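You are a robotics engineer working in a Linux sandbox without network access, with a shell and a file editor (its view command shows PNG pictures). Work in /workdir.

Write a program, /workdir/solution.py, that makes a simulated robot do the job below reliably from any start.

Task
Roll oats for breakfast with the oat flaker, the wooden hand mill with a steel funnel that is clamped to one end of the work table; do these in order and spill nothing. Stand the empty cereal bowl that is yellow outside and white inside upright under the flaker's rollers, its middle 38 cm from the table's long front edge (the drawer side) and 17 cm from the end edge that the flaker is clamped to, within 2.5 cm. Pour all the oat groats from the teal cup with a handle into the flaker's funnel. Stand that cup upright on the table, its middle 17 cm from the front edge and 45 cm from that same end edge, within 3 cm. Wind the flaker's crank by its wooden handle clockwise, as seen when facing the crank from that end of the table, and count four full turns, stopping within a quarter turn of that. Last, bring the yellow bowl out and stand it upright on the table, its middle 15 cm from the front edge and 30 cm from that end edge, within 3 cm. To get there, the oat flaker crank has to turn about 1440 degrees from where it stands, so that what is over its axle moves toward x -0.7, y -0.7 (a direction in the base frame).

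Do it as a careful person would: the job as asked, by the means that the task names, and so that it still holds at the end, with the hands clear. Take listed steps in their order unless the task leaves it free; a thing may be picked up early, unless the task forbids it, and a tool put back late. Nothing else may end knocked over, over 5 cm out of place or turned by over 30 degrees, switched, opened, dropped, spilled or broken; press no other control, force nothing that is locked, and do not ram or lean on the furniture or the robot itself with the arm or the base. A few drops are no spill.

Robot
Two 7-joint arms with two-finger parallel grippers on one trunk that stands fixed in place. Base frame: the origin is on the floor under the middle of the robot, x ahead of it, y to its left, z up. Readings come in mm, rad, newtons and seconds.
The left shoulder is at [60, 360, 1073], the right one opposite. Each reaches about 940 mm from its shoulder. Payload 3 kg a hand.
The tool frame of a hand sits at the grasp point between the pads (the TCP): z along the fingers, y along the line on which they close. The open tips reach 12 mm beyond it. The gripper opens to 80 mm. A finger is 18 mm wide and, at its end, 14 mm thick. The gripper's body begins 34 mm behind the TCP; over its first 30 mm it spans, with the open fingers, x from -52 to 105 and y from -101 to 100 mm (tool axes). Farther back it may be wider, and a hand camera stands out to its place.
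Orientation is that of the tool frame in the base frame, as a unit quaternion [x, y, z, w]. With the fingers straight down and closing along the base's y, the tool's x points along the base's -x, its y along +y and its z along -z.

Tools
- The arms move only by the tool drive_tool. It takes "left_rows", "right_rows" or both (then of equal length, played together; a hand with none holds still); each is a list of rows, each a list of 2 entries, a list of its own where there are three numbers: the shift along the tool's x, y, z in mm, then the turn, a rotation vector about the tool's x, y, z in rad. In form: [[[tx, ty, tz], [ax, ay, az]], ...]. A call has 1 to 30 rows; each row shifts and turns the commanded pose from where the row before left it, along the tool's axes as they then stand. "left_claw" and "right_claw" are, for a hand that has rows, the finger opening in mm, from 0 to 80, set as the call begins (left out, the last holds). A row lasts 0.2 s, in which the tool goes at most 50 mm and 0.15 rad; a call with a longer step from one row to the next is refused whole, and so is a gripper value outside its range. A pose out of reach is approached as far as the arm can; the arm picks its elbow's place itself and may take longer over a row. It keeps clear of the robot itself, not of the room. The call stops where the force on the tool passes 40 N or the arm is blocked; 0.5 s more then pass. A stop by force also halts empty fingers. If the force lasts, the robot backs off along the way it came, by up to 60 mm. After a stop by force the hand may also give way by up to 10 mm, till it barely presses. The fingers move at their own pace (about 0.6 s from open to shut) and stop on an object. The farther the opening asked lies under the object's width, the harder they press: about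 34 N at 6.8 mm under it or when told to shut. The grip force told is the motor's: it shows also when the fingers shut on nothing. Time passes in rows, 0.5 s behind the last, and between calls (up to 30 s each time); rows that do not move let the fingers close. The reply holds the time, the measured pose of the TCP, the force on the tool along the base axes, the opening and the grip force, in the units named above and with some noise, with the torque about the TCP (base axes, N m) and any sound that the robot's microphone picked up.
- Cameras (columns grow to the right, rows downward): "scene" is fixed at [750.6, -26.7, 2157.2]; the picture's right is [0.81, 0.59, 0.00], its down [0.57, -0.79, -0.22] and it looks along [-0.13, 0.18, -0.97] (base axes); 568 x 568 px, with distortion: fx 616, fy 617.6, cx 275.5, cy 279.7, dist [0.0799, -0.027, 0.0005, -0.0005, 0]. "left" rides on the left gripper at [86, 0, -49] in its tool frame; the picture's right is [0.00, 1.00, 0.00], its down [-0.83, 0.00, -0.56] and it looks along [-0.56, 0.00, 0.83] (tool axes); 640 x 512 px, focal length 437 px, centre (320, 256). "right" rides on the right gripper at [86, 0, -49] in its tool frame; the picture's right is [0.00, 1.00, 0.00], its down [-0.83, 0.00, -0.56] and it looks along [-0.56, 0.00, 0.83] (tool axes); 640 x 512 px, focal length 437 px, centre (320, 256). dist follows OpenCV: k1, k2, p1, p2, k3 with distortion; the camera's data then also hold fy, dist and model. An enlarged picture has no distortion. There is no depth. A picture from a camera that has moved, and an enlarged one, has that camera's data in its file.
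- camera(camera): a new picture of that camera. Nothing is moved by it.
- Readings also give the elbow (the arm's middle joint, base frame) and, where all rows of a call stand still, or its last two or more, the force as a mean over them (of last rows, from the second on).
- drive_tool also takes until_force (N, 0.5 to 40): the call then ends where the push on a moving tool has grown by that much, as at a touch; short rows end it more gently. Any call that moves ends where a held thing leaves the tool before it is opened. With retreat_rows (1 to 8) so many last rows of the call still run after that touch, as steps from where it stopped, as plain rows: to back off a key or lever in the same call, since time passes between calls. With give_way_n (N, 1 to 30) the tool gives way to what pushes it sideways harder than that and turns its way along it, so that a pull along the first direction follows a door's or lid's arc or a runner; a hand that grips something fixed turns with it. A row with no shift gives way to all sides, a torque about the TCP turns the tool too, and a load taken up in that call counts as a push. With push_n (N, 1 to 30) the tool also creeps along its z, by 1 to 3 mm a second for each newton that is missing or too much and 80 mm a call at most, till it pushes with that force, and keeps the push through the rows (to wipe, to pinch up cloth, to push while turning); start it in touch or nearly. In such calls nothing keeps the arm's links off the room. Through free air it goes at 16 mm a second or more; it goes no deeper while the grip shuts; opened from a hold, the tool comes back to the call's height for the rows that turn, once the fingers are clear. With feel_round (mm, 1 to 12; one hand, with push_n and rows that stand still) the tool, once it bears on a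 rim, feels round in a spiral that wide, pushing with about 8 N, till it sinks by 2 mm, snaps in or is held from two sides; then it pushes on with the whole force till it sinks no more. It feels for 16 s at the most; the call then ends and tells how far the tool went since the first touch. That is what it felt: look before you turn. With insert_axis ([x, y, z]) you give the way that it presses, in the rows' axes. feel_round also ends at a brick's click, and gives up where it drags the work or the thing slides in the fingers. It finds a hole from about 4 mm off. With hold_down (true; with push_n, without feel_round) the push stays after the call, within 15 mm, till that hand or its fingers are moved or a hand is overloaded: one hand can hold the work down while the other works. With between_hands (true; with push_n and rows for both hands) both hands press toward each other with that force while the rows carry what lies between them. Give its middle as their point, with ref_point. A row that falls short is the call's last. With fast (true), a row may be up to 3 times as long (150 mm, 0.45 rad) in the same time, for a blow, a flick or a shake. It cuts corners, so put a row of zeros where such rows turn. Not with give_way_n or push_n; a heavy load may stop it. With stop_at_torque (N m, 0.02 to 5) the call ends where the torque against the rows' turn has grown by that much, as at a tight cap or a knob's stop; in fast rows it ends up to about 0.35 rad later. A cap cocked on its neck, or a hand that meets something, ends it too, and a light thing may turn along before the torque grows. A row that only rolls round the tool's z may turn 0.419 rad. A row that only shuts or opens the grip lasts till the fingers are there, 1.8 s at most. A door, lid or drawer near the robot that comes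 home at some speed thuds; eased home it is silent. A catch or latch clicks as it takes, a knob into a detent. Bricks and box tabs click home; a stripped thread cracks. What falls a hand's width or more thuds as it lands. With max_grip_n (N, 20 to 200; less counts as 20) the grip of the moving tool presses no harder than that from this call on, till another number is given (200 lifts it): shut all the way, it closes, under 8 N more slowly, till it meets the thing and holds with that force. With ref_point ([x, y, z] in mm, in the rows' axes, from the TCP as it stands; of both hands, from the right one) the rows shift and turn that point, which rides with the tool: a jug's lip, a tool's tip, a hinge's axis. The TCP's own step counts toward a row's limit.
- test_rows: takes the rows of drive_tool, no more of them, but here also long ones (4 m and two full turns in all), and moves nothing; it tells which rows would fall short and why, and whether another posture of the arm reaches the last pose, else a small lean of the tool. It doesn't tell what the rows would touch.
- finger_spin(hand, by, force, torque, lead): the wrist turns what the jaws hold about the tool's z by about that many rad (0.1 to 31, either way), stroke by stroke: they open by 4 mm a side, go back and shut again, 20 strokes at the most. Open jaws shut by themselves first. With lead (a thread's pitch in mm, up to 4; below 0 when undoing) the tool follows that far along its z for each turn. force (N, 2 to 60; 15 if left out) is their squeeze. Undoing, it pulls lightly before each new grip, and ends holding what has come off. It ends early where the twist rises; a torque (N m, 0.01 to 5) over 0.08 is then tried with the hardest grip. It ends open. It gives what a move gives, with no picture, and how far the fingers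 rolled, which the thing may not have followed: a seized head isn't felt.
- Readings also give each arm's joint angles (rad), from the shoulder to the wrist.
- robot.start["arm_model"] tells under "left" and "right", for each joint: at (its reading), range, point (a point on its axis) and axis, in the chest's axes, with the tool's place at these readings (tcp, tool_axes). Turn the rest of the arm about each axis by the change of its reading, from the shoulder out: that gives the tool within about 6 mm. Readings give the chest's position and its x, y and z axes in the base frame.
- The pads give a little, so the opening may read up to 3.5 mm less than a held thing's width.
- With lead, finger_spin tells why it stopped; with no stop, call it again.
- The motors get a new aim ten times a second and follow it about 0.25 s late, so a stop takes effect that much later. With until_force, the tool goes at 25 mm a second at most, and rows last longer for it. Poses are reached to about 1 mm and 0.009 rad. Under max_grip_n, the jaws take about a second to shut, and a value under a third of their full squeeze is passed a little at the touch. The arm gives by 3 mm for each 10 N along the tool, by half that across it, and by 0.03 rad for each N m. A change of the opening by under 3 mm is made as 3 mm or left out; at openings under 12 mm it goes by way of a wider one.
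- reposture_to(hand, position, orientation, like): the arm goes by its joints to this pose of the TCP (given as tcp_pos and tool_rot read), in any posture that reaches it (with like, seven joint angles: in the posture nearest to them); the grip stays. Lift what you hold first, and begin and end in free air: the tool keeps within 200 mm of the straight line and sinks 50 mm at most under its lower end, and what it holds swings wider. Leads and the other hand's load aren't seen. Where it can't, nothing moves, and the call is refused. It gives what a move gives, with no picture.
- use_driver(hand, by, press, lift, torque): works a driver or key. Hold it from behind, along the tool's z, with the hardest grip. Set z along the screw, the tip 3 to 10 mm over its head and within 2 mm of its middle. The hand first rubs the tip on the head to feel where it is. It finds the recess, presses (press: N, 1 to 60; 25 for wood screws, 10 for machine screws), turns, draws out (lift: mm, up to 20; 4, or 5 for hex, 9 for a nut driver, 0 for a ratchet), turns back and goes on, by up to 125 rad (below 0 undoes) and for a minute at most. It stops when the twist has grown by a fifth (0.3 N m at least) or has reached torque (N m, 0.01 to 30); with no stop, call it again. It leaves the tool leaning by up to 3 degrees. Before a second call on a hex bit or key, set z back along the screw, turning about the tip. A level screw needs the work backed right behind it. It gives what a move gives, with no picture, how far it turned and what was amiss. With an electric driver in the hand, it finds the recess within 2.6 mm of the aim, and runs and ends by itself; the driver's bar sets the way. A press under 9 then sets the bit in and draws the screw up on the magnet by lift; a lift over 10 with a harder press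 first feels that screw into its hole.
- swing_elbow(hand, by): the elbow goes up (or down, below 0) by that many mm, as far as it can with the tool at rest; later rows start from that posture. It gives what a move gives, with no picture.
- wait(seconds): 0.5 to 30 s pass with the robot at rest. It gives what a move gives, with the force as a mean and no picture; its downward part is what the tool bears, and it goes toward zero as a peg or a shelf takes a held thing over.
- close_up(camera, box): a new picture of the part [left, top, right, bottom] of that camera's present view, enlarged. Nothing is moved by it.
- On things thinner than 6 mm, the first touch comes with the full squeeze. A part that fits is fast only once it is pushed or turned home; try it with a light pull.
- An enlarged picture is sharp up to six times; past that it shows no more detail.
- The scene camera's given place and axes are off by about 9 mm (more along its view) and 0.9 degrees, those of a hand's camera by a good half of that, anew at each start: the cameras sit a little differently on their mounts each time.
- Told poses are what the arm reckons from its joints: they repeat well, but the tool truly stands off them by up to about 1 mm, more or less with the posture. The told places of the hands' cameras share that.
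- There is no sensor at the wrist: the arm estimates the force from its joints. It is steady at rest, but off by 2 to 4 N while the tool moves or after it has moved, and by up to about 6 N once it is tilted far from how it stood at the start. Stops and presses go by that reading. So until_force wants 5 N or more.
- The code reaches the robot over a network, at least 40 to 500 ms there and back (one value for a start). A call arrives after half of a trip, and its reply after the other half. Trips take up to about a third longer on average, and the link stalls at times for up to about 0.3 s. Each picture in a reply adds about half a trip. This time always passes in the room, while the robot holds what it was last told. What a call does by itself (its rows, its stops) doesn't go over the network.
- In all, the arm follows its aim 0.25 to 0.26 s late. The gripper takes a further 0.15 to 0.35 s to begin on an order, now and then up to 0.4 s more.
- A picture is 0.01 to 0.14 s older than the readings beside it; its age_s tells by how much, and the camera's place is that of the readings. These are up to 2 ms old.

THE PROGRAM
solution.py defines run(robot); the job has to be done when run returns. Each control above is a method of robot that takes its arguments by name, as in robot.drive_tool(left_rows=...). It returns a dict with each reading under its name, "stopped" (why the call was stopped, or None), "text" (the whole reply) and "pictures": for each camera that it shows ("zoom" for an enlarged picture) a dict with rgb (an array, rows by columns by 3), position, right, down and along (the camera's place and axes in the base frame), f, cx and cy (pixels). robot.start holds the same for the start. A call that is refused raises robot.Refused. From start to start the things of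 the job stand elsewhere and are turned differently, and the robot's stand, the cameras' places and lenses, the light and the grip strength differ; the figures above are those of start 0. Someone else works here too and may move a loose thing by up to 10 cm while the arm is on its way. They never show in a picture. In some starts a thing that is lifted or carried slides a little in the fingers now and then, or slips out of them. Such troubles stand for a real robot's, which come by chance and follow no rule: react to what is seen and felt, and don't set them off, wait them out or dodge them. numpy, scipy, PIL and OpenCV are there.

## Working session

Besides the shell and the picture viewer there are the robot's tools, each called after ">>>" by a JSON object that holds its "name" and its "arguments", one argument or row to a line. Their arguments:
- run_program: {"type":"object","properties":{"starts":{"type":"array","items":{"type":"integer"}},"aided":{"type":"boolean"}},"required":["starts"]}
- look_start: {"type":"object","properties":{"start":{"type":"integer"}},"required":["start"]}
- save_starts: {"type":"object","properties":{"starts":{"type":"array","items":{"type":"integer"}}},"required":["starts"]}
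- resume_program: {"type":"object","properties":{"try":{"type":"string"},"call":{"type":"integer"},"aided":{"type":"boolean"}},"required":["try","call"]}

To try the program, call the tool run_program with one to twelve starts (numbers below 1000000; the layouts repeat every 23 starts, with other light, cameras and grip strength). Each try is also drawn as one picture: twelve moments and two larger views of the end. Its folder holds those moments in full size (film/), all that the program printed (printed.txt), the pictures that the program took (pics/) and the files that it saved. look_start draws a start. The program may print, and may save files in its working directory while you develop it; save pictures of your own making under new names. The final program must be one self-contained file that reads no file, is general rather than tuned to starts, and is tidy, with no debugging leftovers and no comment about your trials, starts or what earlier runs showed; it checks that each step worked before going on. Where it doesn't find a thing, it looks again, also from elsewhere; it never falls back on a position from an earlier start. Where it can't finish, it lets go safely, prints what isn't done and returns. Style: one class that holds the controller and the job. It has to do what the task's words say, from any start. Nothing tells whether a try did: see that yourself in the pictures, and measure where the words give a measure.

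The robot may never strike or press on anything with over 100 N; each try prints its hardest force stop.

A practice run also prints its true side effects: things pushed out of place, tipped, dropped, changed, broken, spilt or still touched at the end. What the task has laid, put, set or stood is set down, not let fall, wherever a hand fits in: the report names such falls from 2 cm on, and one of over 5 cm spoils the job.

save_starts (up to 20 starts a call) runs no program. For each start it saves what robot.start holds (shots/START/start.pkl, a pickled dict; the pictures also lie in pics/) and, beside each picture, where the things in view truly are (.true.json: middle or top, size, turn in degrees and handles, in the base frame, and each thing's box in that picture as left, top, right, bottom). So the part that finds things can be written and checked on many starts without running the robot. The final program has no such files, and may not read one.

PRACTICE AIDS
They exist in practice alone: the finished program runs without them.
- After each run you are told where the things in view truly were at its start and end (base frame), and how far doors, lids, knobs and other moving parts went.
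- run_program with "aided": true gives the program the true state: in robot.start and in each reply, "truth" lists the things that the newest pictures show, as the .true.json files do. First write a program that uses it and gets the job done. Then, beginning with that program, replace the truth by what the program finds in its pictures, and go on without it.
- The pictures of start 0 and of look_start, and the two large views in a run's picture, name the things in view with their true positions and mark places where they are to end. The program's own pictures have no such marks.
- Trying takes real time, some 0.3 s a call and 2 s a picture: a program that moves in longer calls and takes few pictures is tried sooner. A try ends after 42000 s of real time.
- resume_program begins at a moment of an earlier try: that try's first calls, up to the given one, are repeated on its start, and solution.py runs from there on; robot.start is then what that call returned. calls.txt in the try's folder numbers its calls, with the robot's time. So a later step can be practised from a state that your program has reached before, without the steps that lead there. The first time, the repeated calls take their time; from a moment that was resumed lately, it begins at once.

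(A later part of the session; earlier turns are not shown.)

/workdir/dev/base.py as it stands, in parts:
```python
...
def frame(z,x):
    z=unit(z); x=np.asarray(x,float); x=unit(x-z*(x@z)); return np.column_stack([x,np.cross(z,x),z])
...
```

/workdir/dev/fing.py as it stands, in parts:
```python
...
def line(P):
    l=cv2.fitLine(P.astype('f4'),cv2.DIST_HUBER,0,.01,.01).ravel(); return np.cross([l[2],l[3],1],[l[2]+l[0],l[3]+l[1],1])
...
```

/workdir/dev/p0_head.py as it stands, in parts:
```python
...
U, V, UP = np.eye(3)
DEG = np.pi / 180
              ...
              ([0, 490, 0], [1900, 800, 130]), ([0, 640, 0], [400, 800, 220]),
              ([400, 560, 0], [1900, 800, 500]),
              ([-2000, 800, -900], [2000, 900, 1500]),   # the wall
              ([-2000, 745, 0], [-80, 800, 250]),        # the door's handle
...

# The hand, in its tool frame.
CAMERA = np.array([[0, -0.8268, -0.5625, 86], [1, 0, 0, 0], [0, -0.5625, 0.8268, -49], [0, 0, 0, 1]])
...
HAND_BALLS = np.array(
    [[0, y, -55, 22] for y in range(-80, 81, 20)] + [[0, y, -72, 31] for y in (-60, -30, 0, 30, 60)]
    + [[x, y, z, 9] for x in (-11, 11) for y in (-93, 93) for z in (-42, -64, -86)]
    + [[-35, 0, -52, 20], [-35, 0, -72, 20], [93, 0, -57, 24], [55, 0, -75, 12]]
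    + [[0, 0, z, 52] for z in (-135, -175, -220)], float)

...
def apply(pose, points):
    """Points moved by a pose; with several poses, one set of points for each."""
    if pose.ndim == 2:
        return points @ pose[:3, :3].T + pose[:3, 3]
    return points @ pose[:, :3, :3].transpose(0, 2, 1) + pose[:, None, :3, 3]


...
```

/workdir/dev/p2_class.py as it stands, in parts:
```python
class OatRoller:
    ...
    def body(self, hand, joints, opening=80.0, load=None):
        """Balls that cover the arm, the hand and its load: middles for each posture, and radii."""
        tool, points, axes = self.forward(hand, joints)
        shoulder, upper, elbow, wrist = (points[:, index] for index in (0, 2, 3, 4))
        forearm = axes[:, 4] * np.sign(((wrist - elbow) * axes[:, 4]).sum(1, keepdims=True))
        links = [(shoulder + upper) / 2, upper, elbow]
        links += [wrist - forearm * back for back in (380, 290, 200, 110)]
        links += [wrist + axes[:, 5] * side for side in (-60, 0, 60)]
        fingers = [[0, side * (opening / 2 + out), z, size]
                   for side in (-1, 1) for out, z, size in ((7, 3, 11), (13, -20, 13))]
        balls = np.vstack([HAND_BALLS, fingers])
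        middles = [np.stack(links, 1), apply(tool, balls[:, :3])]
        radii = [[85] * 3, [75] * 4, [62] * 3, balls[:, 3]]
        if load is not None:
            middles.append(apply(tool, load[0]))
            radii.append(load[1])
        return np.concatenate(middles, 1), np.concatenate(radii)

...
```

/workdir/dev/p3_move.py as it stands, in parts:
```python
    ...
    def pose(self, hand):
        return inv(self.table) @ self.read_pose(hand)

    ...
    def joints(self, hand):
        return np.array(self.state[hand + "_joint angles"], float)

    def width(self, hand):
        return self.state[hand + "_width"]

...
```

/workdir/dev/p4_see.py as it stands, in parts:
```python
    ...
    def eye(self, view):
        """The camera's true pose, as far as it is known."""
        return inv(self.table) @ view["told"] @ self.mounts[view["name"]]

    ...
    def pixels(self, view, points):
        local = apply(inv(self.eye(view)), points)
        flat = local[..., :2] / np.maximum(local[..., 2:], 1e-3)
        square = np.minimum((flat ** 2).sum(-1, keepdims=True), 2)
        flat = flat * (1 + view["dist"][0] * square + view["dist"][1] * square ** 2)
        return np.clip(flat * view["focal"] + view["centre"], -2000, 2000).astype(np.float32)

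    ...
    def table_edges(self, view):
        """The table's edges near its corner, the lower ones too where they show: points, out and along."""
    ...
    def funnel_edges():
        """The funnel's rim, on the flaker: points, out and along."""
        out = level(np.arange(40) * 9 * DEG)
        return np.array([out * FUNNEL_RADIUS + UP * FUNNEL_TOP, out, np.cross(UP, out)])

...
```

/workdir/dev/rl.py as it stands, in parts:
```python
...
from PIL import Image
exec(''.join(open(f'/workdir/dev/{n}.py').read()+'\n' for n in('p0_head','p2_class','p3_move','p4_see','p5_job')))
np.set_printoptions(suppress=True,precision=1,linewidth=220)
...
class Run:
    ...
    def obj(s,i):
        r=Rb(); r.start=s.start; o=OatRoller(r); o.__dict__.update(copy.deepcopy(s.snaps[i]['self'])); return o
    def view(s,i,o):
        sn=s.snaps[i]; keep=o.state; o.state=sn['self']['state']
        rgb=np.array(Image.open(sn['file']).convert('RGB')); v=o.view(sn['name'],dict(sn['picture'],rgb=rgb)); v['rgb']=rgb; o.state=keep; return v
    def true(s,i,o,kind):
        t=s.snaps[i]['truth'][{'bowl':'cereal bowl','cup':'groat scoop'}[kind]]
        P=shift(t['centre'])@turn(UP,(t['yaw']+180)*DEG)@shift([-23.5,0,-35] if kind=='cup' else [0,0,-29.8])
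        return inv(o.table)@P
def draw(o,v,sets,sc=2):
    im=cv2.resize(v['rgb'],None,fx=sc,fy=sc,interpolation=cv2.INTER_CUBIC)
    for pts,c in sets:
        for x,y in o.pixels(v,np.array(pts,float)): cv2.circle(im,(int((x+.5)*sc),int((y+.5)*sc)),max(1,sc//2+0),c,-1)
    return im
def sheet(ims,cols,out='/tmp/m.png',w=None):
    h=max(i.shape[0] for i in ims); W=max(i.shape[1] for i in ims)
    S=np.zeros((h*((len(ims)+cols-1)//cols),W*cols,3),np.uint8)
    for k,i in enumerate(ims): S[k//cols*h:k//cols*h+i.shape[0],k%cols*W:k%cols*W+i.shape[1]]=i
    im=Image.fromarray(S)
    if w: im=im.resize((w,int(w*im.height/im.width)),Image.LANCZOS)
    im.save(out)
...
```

View /tmp/m.png

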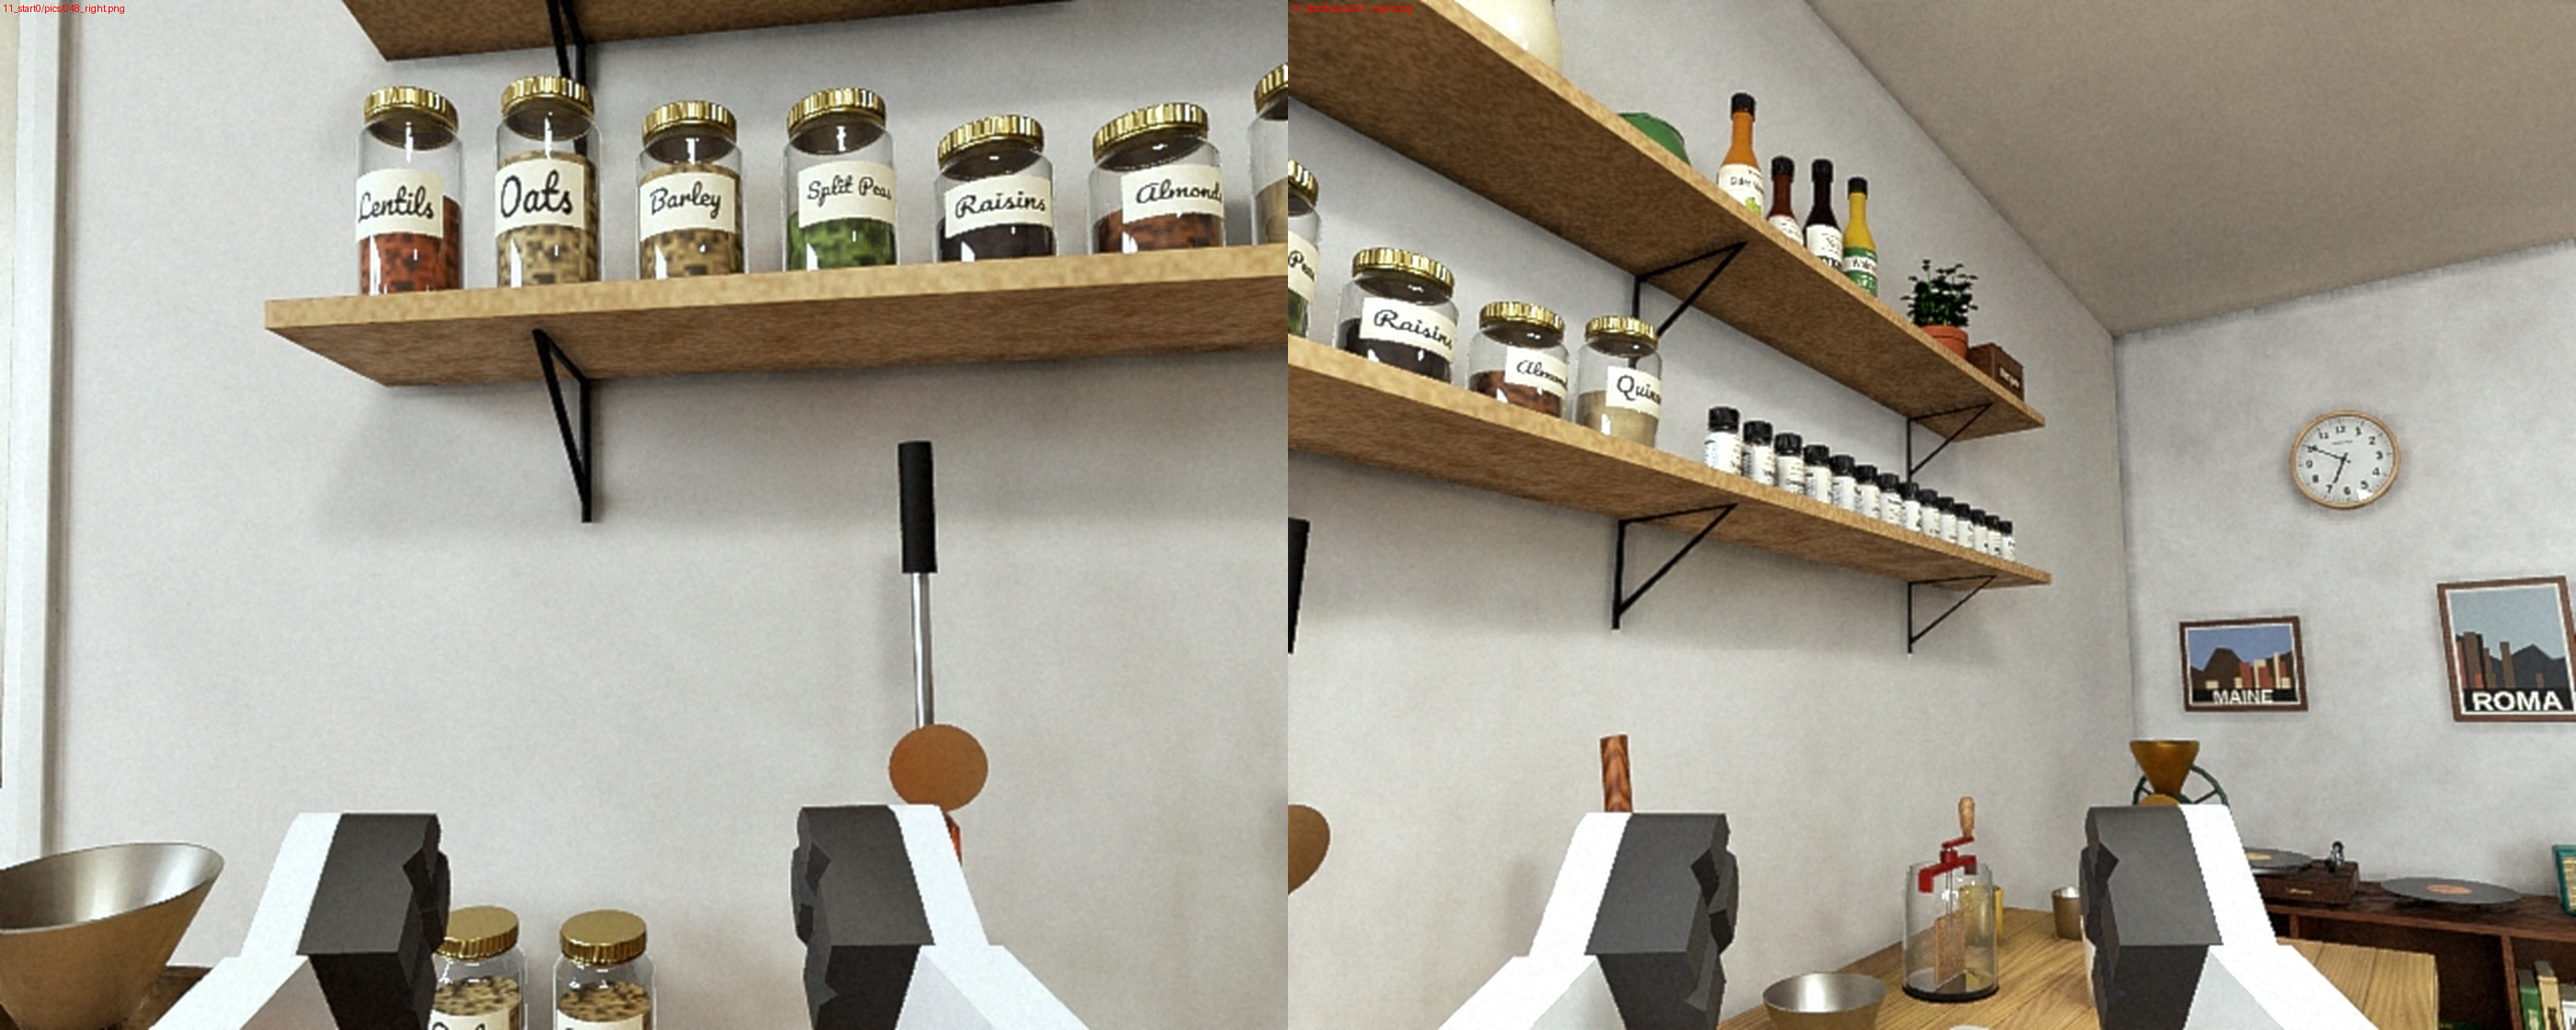

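```bash
cd /workdir && cat > /tmp/t.py <<'E'
exec(open('/workdir/dev/rl.py').read())
R=Run('011_start0'); n=len(R.snaps); o=R.obj(n-1)
A,B=R.view(n-2,o),R.view(n-1,o)
def ray(v,px):
    E=o.eye(v); d=E[:3,:3]@np.r_[(np.array(px)/2.0125-0.5-v['centre'])/v['focal'],1]; return E[:3,3],d/norm(d)
def tri(a,b):
    (p,d),(q,e)=ray(A,a),ray(B,(b[0]-1288,b[1])); t=np.linalg.lstsq(np.c_[d,-e],q-p,rcond=None)[0]; return p+d*t[0],q+e*t[1]
def plane(v,px,ax,val):
    p,d=ray(v,px); return p+d*(val-p[ax])/d[ax]
print('raisins lid',tri((990,125),(1402,255)),'almond',tri((1150,112),(1522,308)))
for w in (800,820):
    b=plane(A,(385,385),1,w); print(w,b,plane(A,(266,330),2,b[2]),plane(A,(1288,277),2,b[2]),plane(B,(0,365),2,b[2]),'bracket',plane(A,(587,520),1,w),'upper',plane(A,(385,60),1,w),'door frame',plane(A,(60,400),1,w))
print('juicer',plane(A,(915,442),1,680),plane(A,(915,442),1,600))
E
python /tmp/t.py
```

```text
raisins lid (array([597.1, 706. , 795.9]), array([597.2, 706.6, 794.7])) almond (array([713.5, 699.1, 794.1]), array([714. , 700.9, 789.9]))
800 [ 57.  800.  626.6] [ 53.1 597.3 626.6] [739.5 585.  626.6] [474.7 593.8 626.6] bracket [252.8 800.  493.2] upper [ 55.7 800.  948.5] door frame [-284.6  800.   623.8]
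820 [ 48.4 820.  630.9] [ 44.4 612.3 630.9] [748.  599.6 630.9] [480.  606.4 630.9] bracket [249.1 820.  494.2] upper [ 47.  820.  960.9] door frame [-301.8  820.   628.1]
juicer [527.5 680.  541.7] [512.8 600.  531.2]
```

```bash
cd /workdir && cat > /tmp/t.py <<'E'
exec(open('/workdir/dev/rl.py').read())
R=Run('010_start15')
o=R.obj(len(R.snaps)-1)
for n,name,k,rep in R.log:
    if n in(99,101,102):
        o.state=dict(o.state,**rep); j=o.joints('left'); mid,rad=o.body('left',j[None]); B=np.c_[mid[0],rad]
        print(np.round(o.pose('left'),2)); print(B[(B[:,1]+B[:,3]>560)&(B[:,2]+B[:,3]>570)], rep['left_torque'])
R=Run('011_start0'); n=len(R.snaps); o=R.obj(n-1)
A,B=R.view(n-2,o),R.view(n-1,o)
def ray(v,px):
    E=o.eye(v); d=E[:3,:3]@np.r_[(np.array(px)/2.0125-0.5-v['centre'])/v['focal'],1]; return E[:3,3],d/norm(d)
def plane(v,px,ax,val):
    p,d=ray(v,px); return p+d*(val-p[ax])/d[ax]
for z in (590,600,610,620,630):
    print(z,[plane(A,p,2,z)[:2] for p in((266,330),(1288,277),(385,385),(1288,345))],[plane(B,p,2,z)[:2] for p in((0,365),(762,585),(0,450),(620,585))])
E
python /tmp/t.py
```

```text
[[ -0.9   0.5  -0.2  73.5]
 [  0.2   0.7   0.6 612. ]
 [  0.4   0.5  -0.8 476.4]
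 [  0.    0.    0.    1. ]]
[[120.5 637.2 557.6  22. ]
 [100.8 589.6 546.2  31. ]
 [114.6 611.9 560.8  31. ]
 [137.7 638.5 566.1   9. ]
 [141.9 624.9 582.8   9. ]
 [118.6 644.1 575.4   9. ]
 [122.9 630.5 592.2   9. ]
 [  3.5 600.4 559.8  24. ]
 [ 99.1 528.3 579.6  52. ]] [0.41, 0.2, 0.45]
[[ -0.9   0.4  -0.2  55.2]
 [  0.2   0.8   0.6 615.6]
 [  0.4   0.5  -0.8 475.7]
 [  0.    0.    0.    1. ]]
[[100.8 644.6 556.2  22. ]
 [ 83.1 596.  545.7  31. ]
 [ 95.9 619.1 560.   31. ]
 [117.9 646.8 564.9   9. ]
 [122.5 633.7 582.    9. ]
 [ 98.5 651.8 573.9   9. ]
 [103.1 638.8 591.    9. ]
 [-14.7 603.1 558.3  24. ]
 [ 83.7 535.4 580.5  52. ]
 [ 92.1 511.7 611.6  52. ]] [0.24, -0.04, 0.19]
[[ -0.9   0.4  -0.2  36. ]
 [  0.2   0.8   0.6 621. ]
 [  0.4   0.5  -0.8 475.5]
 [  0.    0.    0.    1. ]]
[[-18.4 502.3 668.7  62. ]
 [ 79.4 653.8 555.3  22. ]
 [ 64.1 604.1 546.2  31. ]
 [ 75.7 628.3 559.8  31. ]
 [ 96.4 657.1 563.9   9. ]
 [101.5 644.7 581.4   9. ]
 [ 76.7 661.5 572.8   9. ]
 [ 81.9 649.2 590.3   9. ]
 [-33.9 607.1 558.4  24. ]
 [ 67.3 544.7 582.7  52. ]
 [ 76.7 522.4 614.5  52. ]] [0.31, 0.37, 0.25]
590 [array([126.5, 471.5]), array([668.5, 461.8]), array([129.6, 631.5]), array([753.8, 613.6])] [array([429.7, 488. ]), array([1582.4,  492.4]), array([517.2, 674.6]), array([1450.4,  691.9])]
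600 [array([106.5, 505.9]), array([687.9, 495.4]), array([109.8, 677.5]), array([779.5, 658.3])] [array([442. , 516.9]), array([1656.3,  521.5]), array([534.1, 713.5]), array([1517.2,  731.8])]
610 [array([ 86.4, 540.3]), array([707.3, 529.1]), array([ 89.9, 723.6]), array([805.1, 703.1])] [array([454.2, 545.8]), array([1730.2,  550.7]), array([551.1, 752.4]), array([1584.1,  771.6])]
620 [array([ 66.4, 574.7]), array([726.7, 562.8]), array([ 70.1, 769.6]), array([830.7, 747.8])] [array([466.5, 574.8]), array([1804.1,  579.8]), array([568.1, 791.3]), array([1650.9,  811.4])]
630 [array([ 46.3, 609. ]), array([746.1, 596.5]), array([ 50.3, 815.7]), array([856.3, 792.6])] [array([478.8, 603.7]), array([1878.,  609.]), array([585. , 830.2]), array([1717.8,  851.2])]
```

```bash
cd /workdir && cat > /tmp/t.py <<'E'
exec(open('/workdir/dev/rl.py').read())
ims=[]
for run in ('010_start15','010_start0','010_start4'):
    R=Run(run)
    for i,sn in enumerate(R.snaps):
        if sn['name']=='scene' and sn['self']['held'] and len(ims)<12 and i%3!=1:
            o=R.obj(i); o.state=sn['self']['state']; v=R.view(i,o); hand=o.held[0]
            mid,rad=o.body(hand,o.joints(hand)[None],o.width(hand))
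            im=cv2.resize(v['rgb'],None,fx=3,fy=3,interpolation=cv2.INTER_CUBIC); mask=np.zeros(im.shape[:2],np.uint8)
            for m,r in zip(mid[0],rad):
                p=(o.pixels(v,m[None])[0]+.5)*3; d=apply(inv(o.eye(v)),m)[2]
                cv2.circle(mask,(int(p[0]),int(p[1])),int(r*v['focal'][0]/d*3),1,-1)
            cs,_=cv2.findContours(mask,cv2.RETR_LIST,cv2.CHAIN_APPROX_NONE); cv2.drawContours(im,cs,-1,(255,0,0),2)
            P=o.pose(hand); c=((o.pixels(v,apply(P,np.array([[0,0,-135.],[0,90,-135],[90,0,-135]])))+.5)*3).astype(int)
            cv2.line(im,tuple(c[0]),tuple(c[1]),(0,200,0),2); cv2.line(im,tuple(c[0]),tuple(c[2]),(0,0,255),2)
            im=np.pad(im,((300,300),(300,300),(0,0))); x,y=np.clip(c[0],0,568*3); ims.append(im[y:y+600,x:x+600])
sheet(ims,4,w=1800)
E
python /tmp/t.py
```

```text
(no output)
```

View /tmp/m.png

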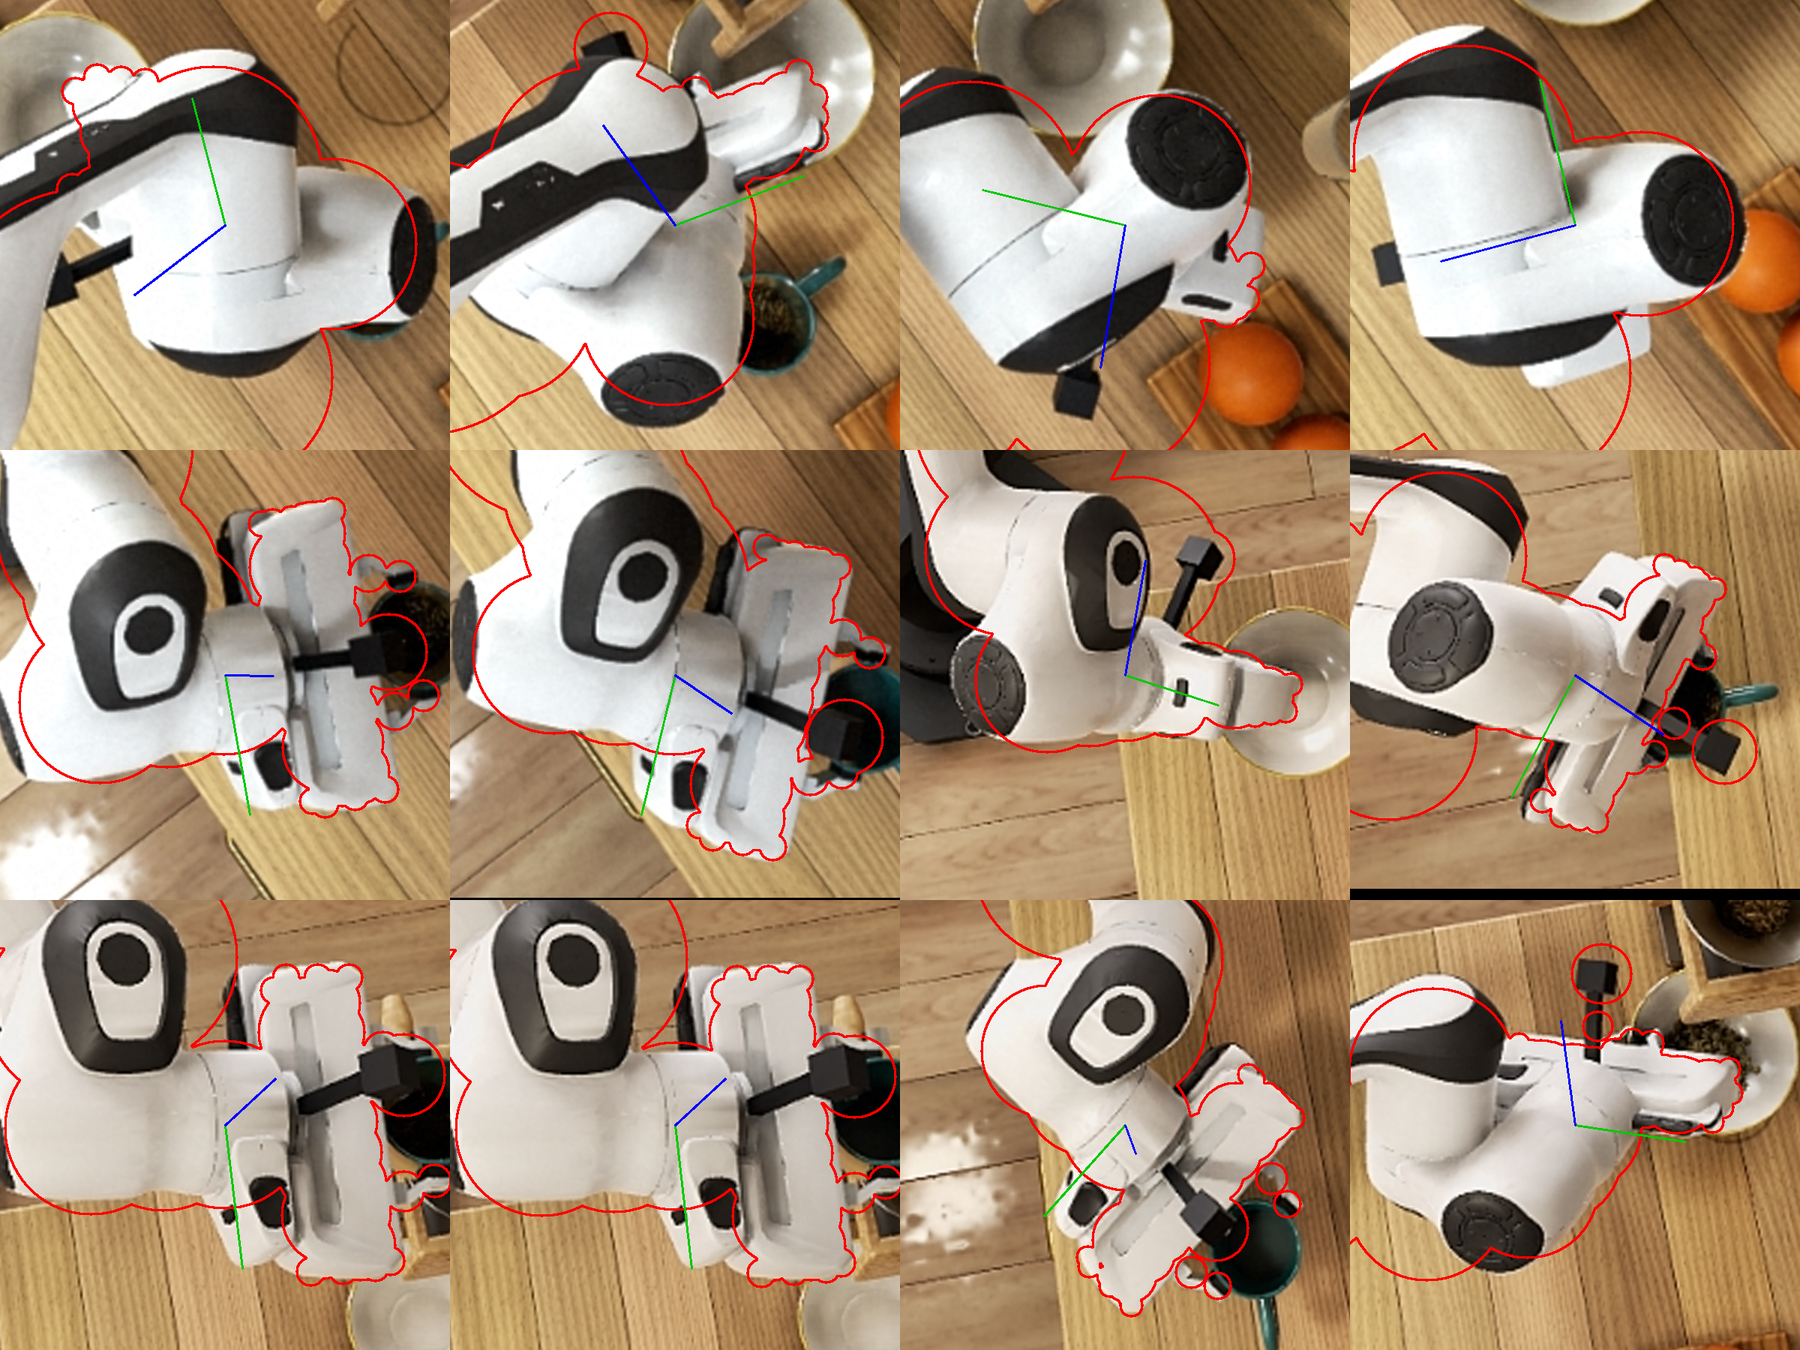

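```bash
cd /workdir && cat > dev/sub.py <<'E'
def sub(p,a,b):
    p='/workdir/dev/'+p+'.py'; s=open(p).read(); assert s.count(a)==1,(p,a,s.count(a)); open(p,'w').write(s.replace(a,b))
def between(p,a,b,new):
    p='/workdir/dev/'+p+'.py'; s=open(p).read(); i=s.index(a); j=s.index(b,i) if b else len(s); open(p,'w').write(s[:i]+new+s[j:])
E
python - <<'E'
exec(open('/workdir/dev/sub.py').read())
sub('p0_head',"              ([400, 560, 0], [1900, 800, 500]),\n","              ([400, 560, 0], [1900, 800, 600]),\n              ([20, 570, 600], [1900, 800, 1500]), ([220, 620, 470], [1900, 800, 600]),    # the shelves\n")
sub('p0_head',"# The hand, in its tool frame.","# The hand, in its tool frame. The balls cover the left one; the right one is its mirror image.")
sub('p0_head',"    + [[0, 0, z, 52] for z in (-135, -175, -220)], float)","    + [[0, 60, -125, 34], [-15, -60, -95, 14], [-15, -88, -95, 12]]\n    + [[0, 0, z, 52] for z in (-135, -180, -235)], float)")
sub('p2_class',"np.vstack([HAND_BALLS, fingers])",'np.vstack([HAND_BALLS * [1, 1 if hand == "left" else -1, 1, 1], fingers])')
sub('p2_class',"for side in (-60, 0, 60)]","for side in (-70, 0, 70)]")
E
cat > /tmp/t.py <<'E'
exec(open('/workdir/dev/rl.py').read())
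ims=[]
for run in ('010_start7','010_start9'):
    R=Run(run); o=R.obj(11); print([(i,s['name'],s['by'][0]) for i,s in enumerate(R.snaps[:12])])
    print({k: np.r_[m[:3, 3], Rotation.from_matrix(m[:3, :3]).as_rotvec() / DEG] for k, m in o.mounts.items()})
    o8=R.obj(8); print(o8.mounts['scene'], (inv(R.T)@o8.table)[:3,3])
    v=R.view(8,o)
    ims.append(draw(o,v,[(o.table_edges(v)[0],(255,0,0)),(o.funnel_edges()[0]+o.flaker,(0,255,0)),(apply(R.true(11,o,'bowl'),ring*70+UP*59.5),(0,0,255))],2))
sheet(ims,2,w=2000)
E
python /tmp/t.py
```

```text
[(0, 'right', 'survey'), (1, 'right', 'survey'), (2, 'right', 'survey'), (3, 'left', 'survey'), (4, 'left', 'survey'), (5, 'left', 'survey'), (6, 'scene', 'survey'), (7, 'left', 'look_at'), (8, 'scene', 'survey_from_near'), (9, 'right', 'look_at'), (10, 'left', 'look_at'), (11, 'scene', 'glances')]
{'scene': array([-0.6, -1.9, -9. ,  0.1,  0.1, -0.3]), 'right': array([ 2.1, -3.2,  1.3, -0.3,  0. ,  0.2]), 'left': array([ 0.2,  0.3, -7.6,  0.3,  0.1,  0. ])}
[[1. 0. 0. 0.]
 [0. 1. 0. 0.]
 [0. 0. 1. 0.]
 [0. 0. 0. 1.]] [-5.6 -0.2  0. ]
[(0, 'right', 'survey'), (1, 'right', 'survey'), (2, 'right', 'survey'), (3, 'left', 'survey'), (4, 'left', 'survey'), (5, 'left', 'survey'), (6, 'scene', 'survey'), (7, 'left', 'look_at'), (8, 'scene', 'survey_from_near'), (9, 'right', 'look_at'), (10, 'left', 'look_at'), (11, 'scene', 'glances')]
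{'scene': array([ 0.3, -0.8,  9.9, -0.2,  0.7, -0.6]), 'right': array([-0.3,  4.6,  4.1, -0.5,  0.4,  0. ]), 'left': array([ 0.1, -0.3, -2.5, -0.2,  0.1,  0.2])}
[[1. 0. 0. 0.]
 [0. 1. 0. 0.]
 [0. 0. 1. 0.]
 [0. 0. 0. 1.]] [-3.6 -4.2  0. ]
```

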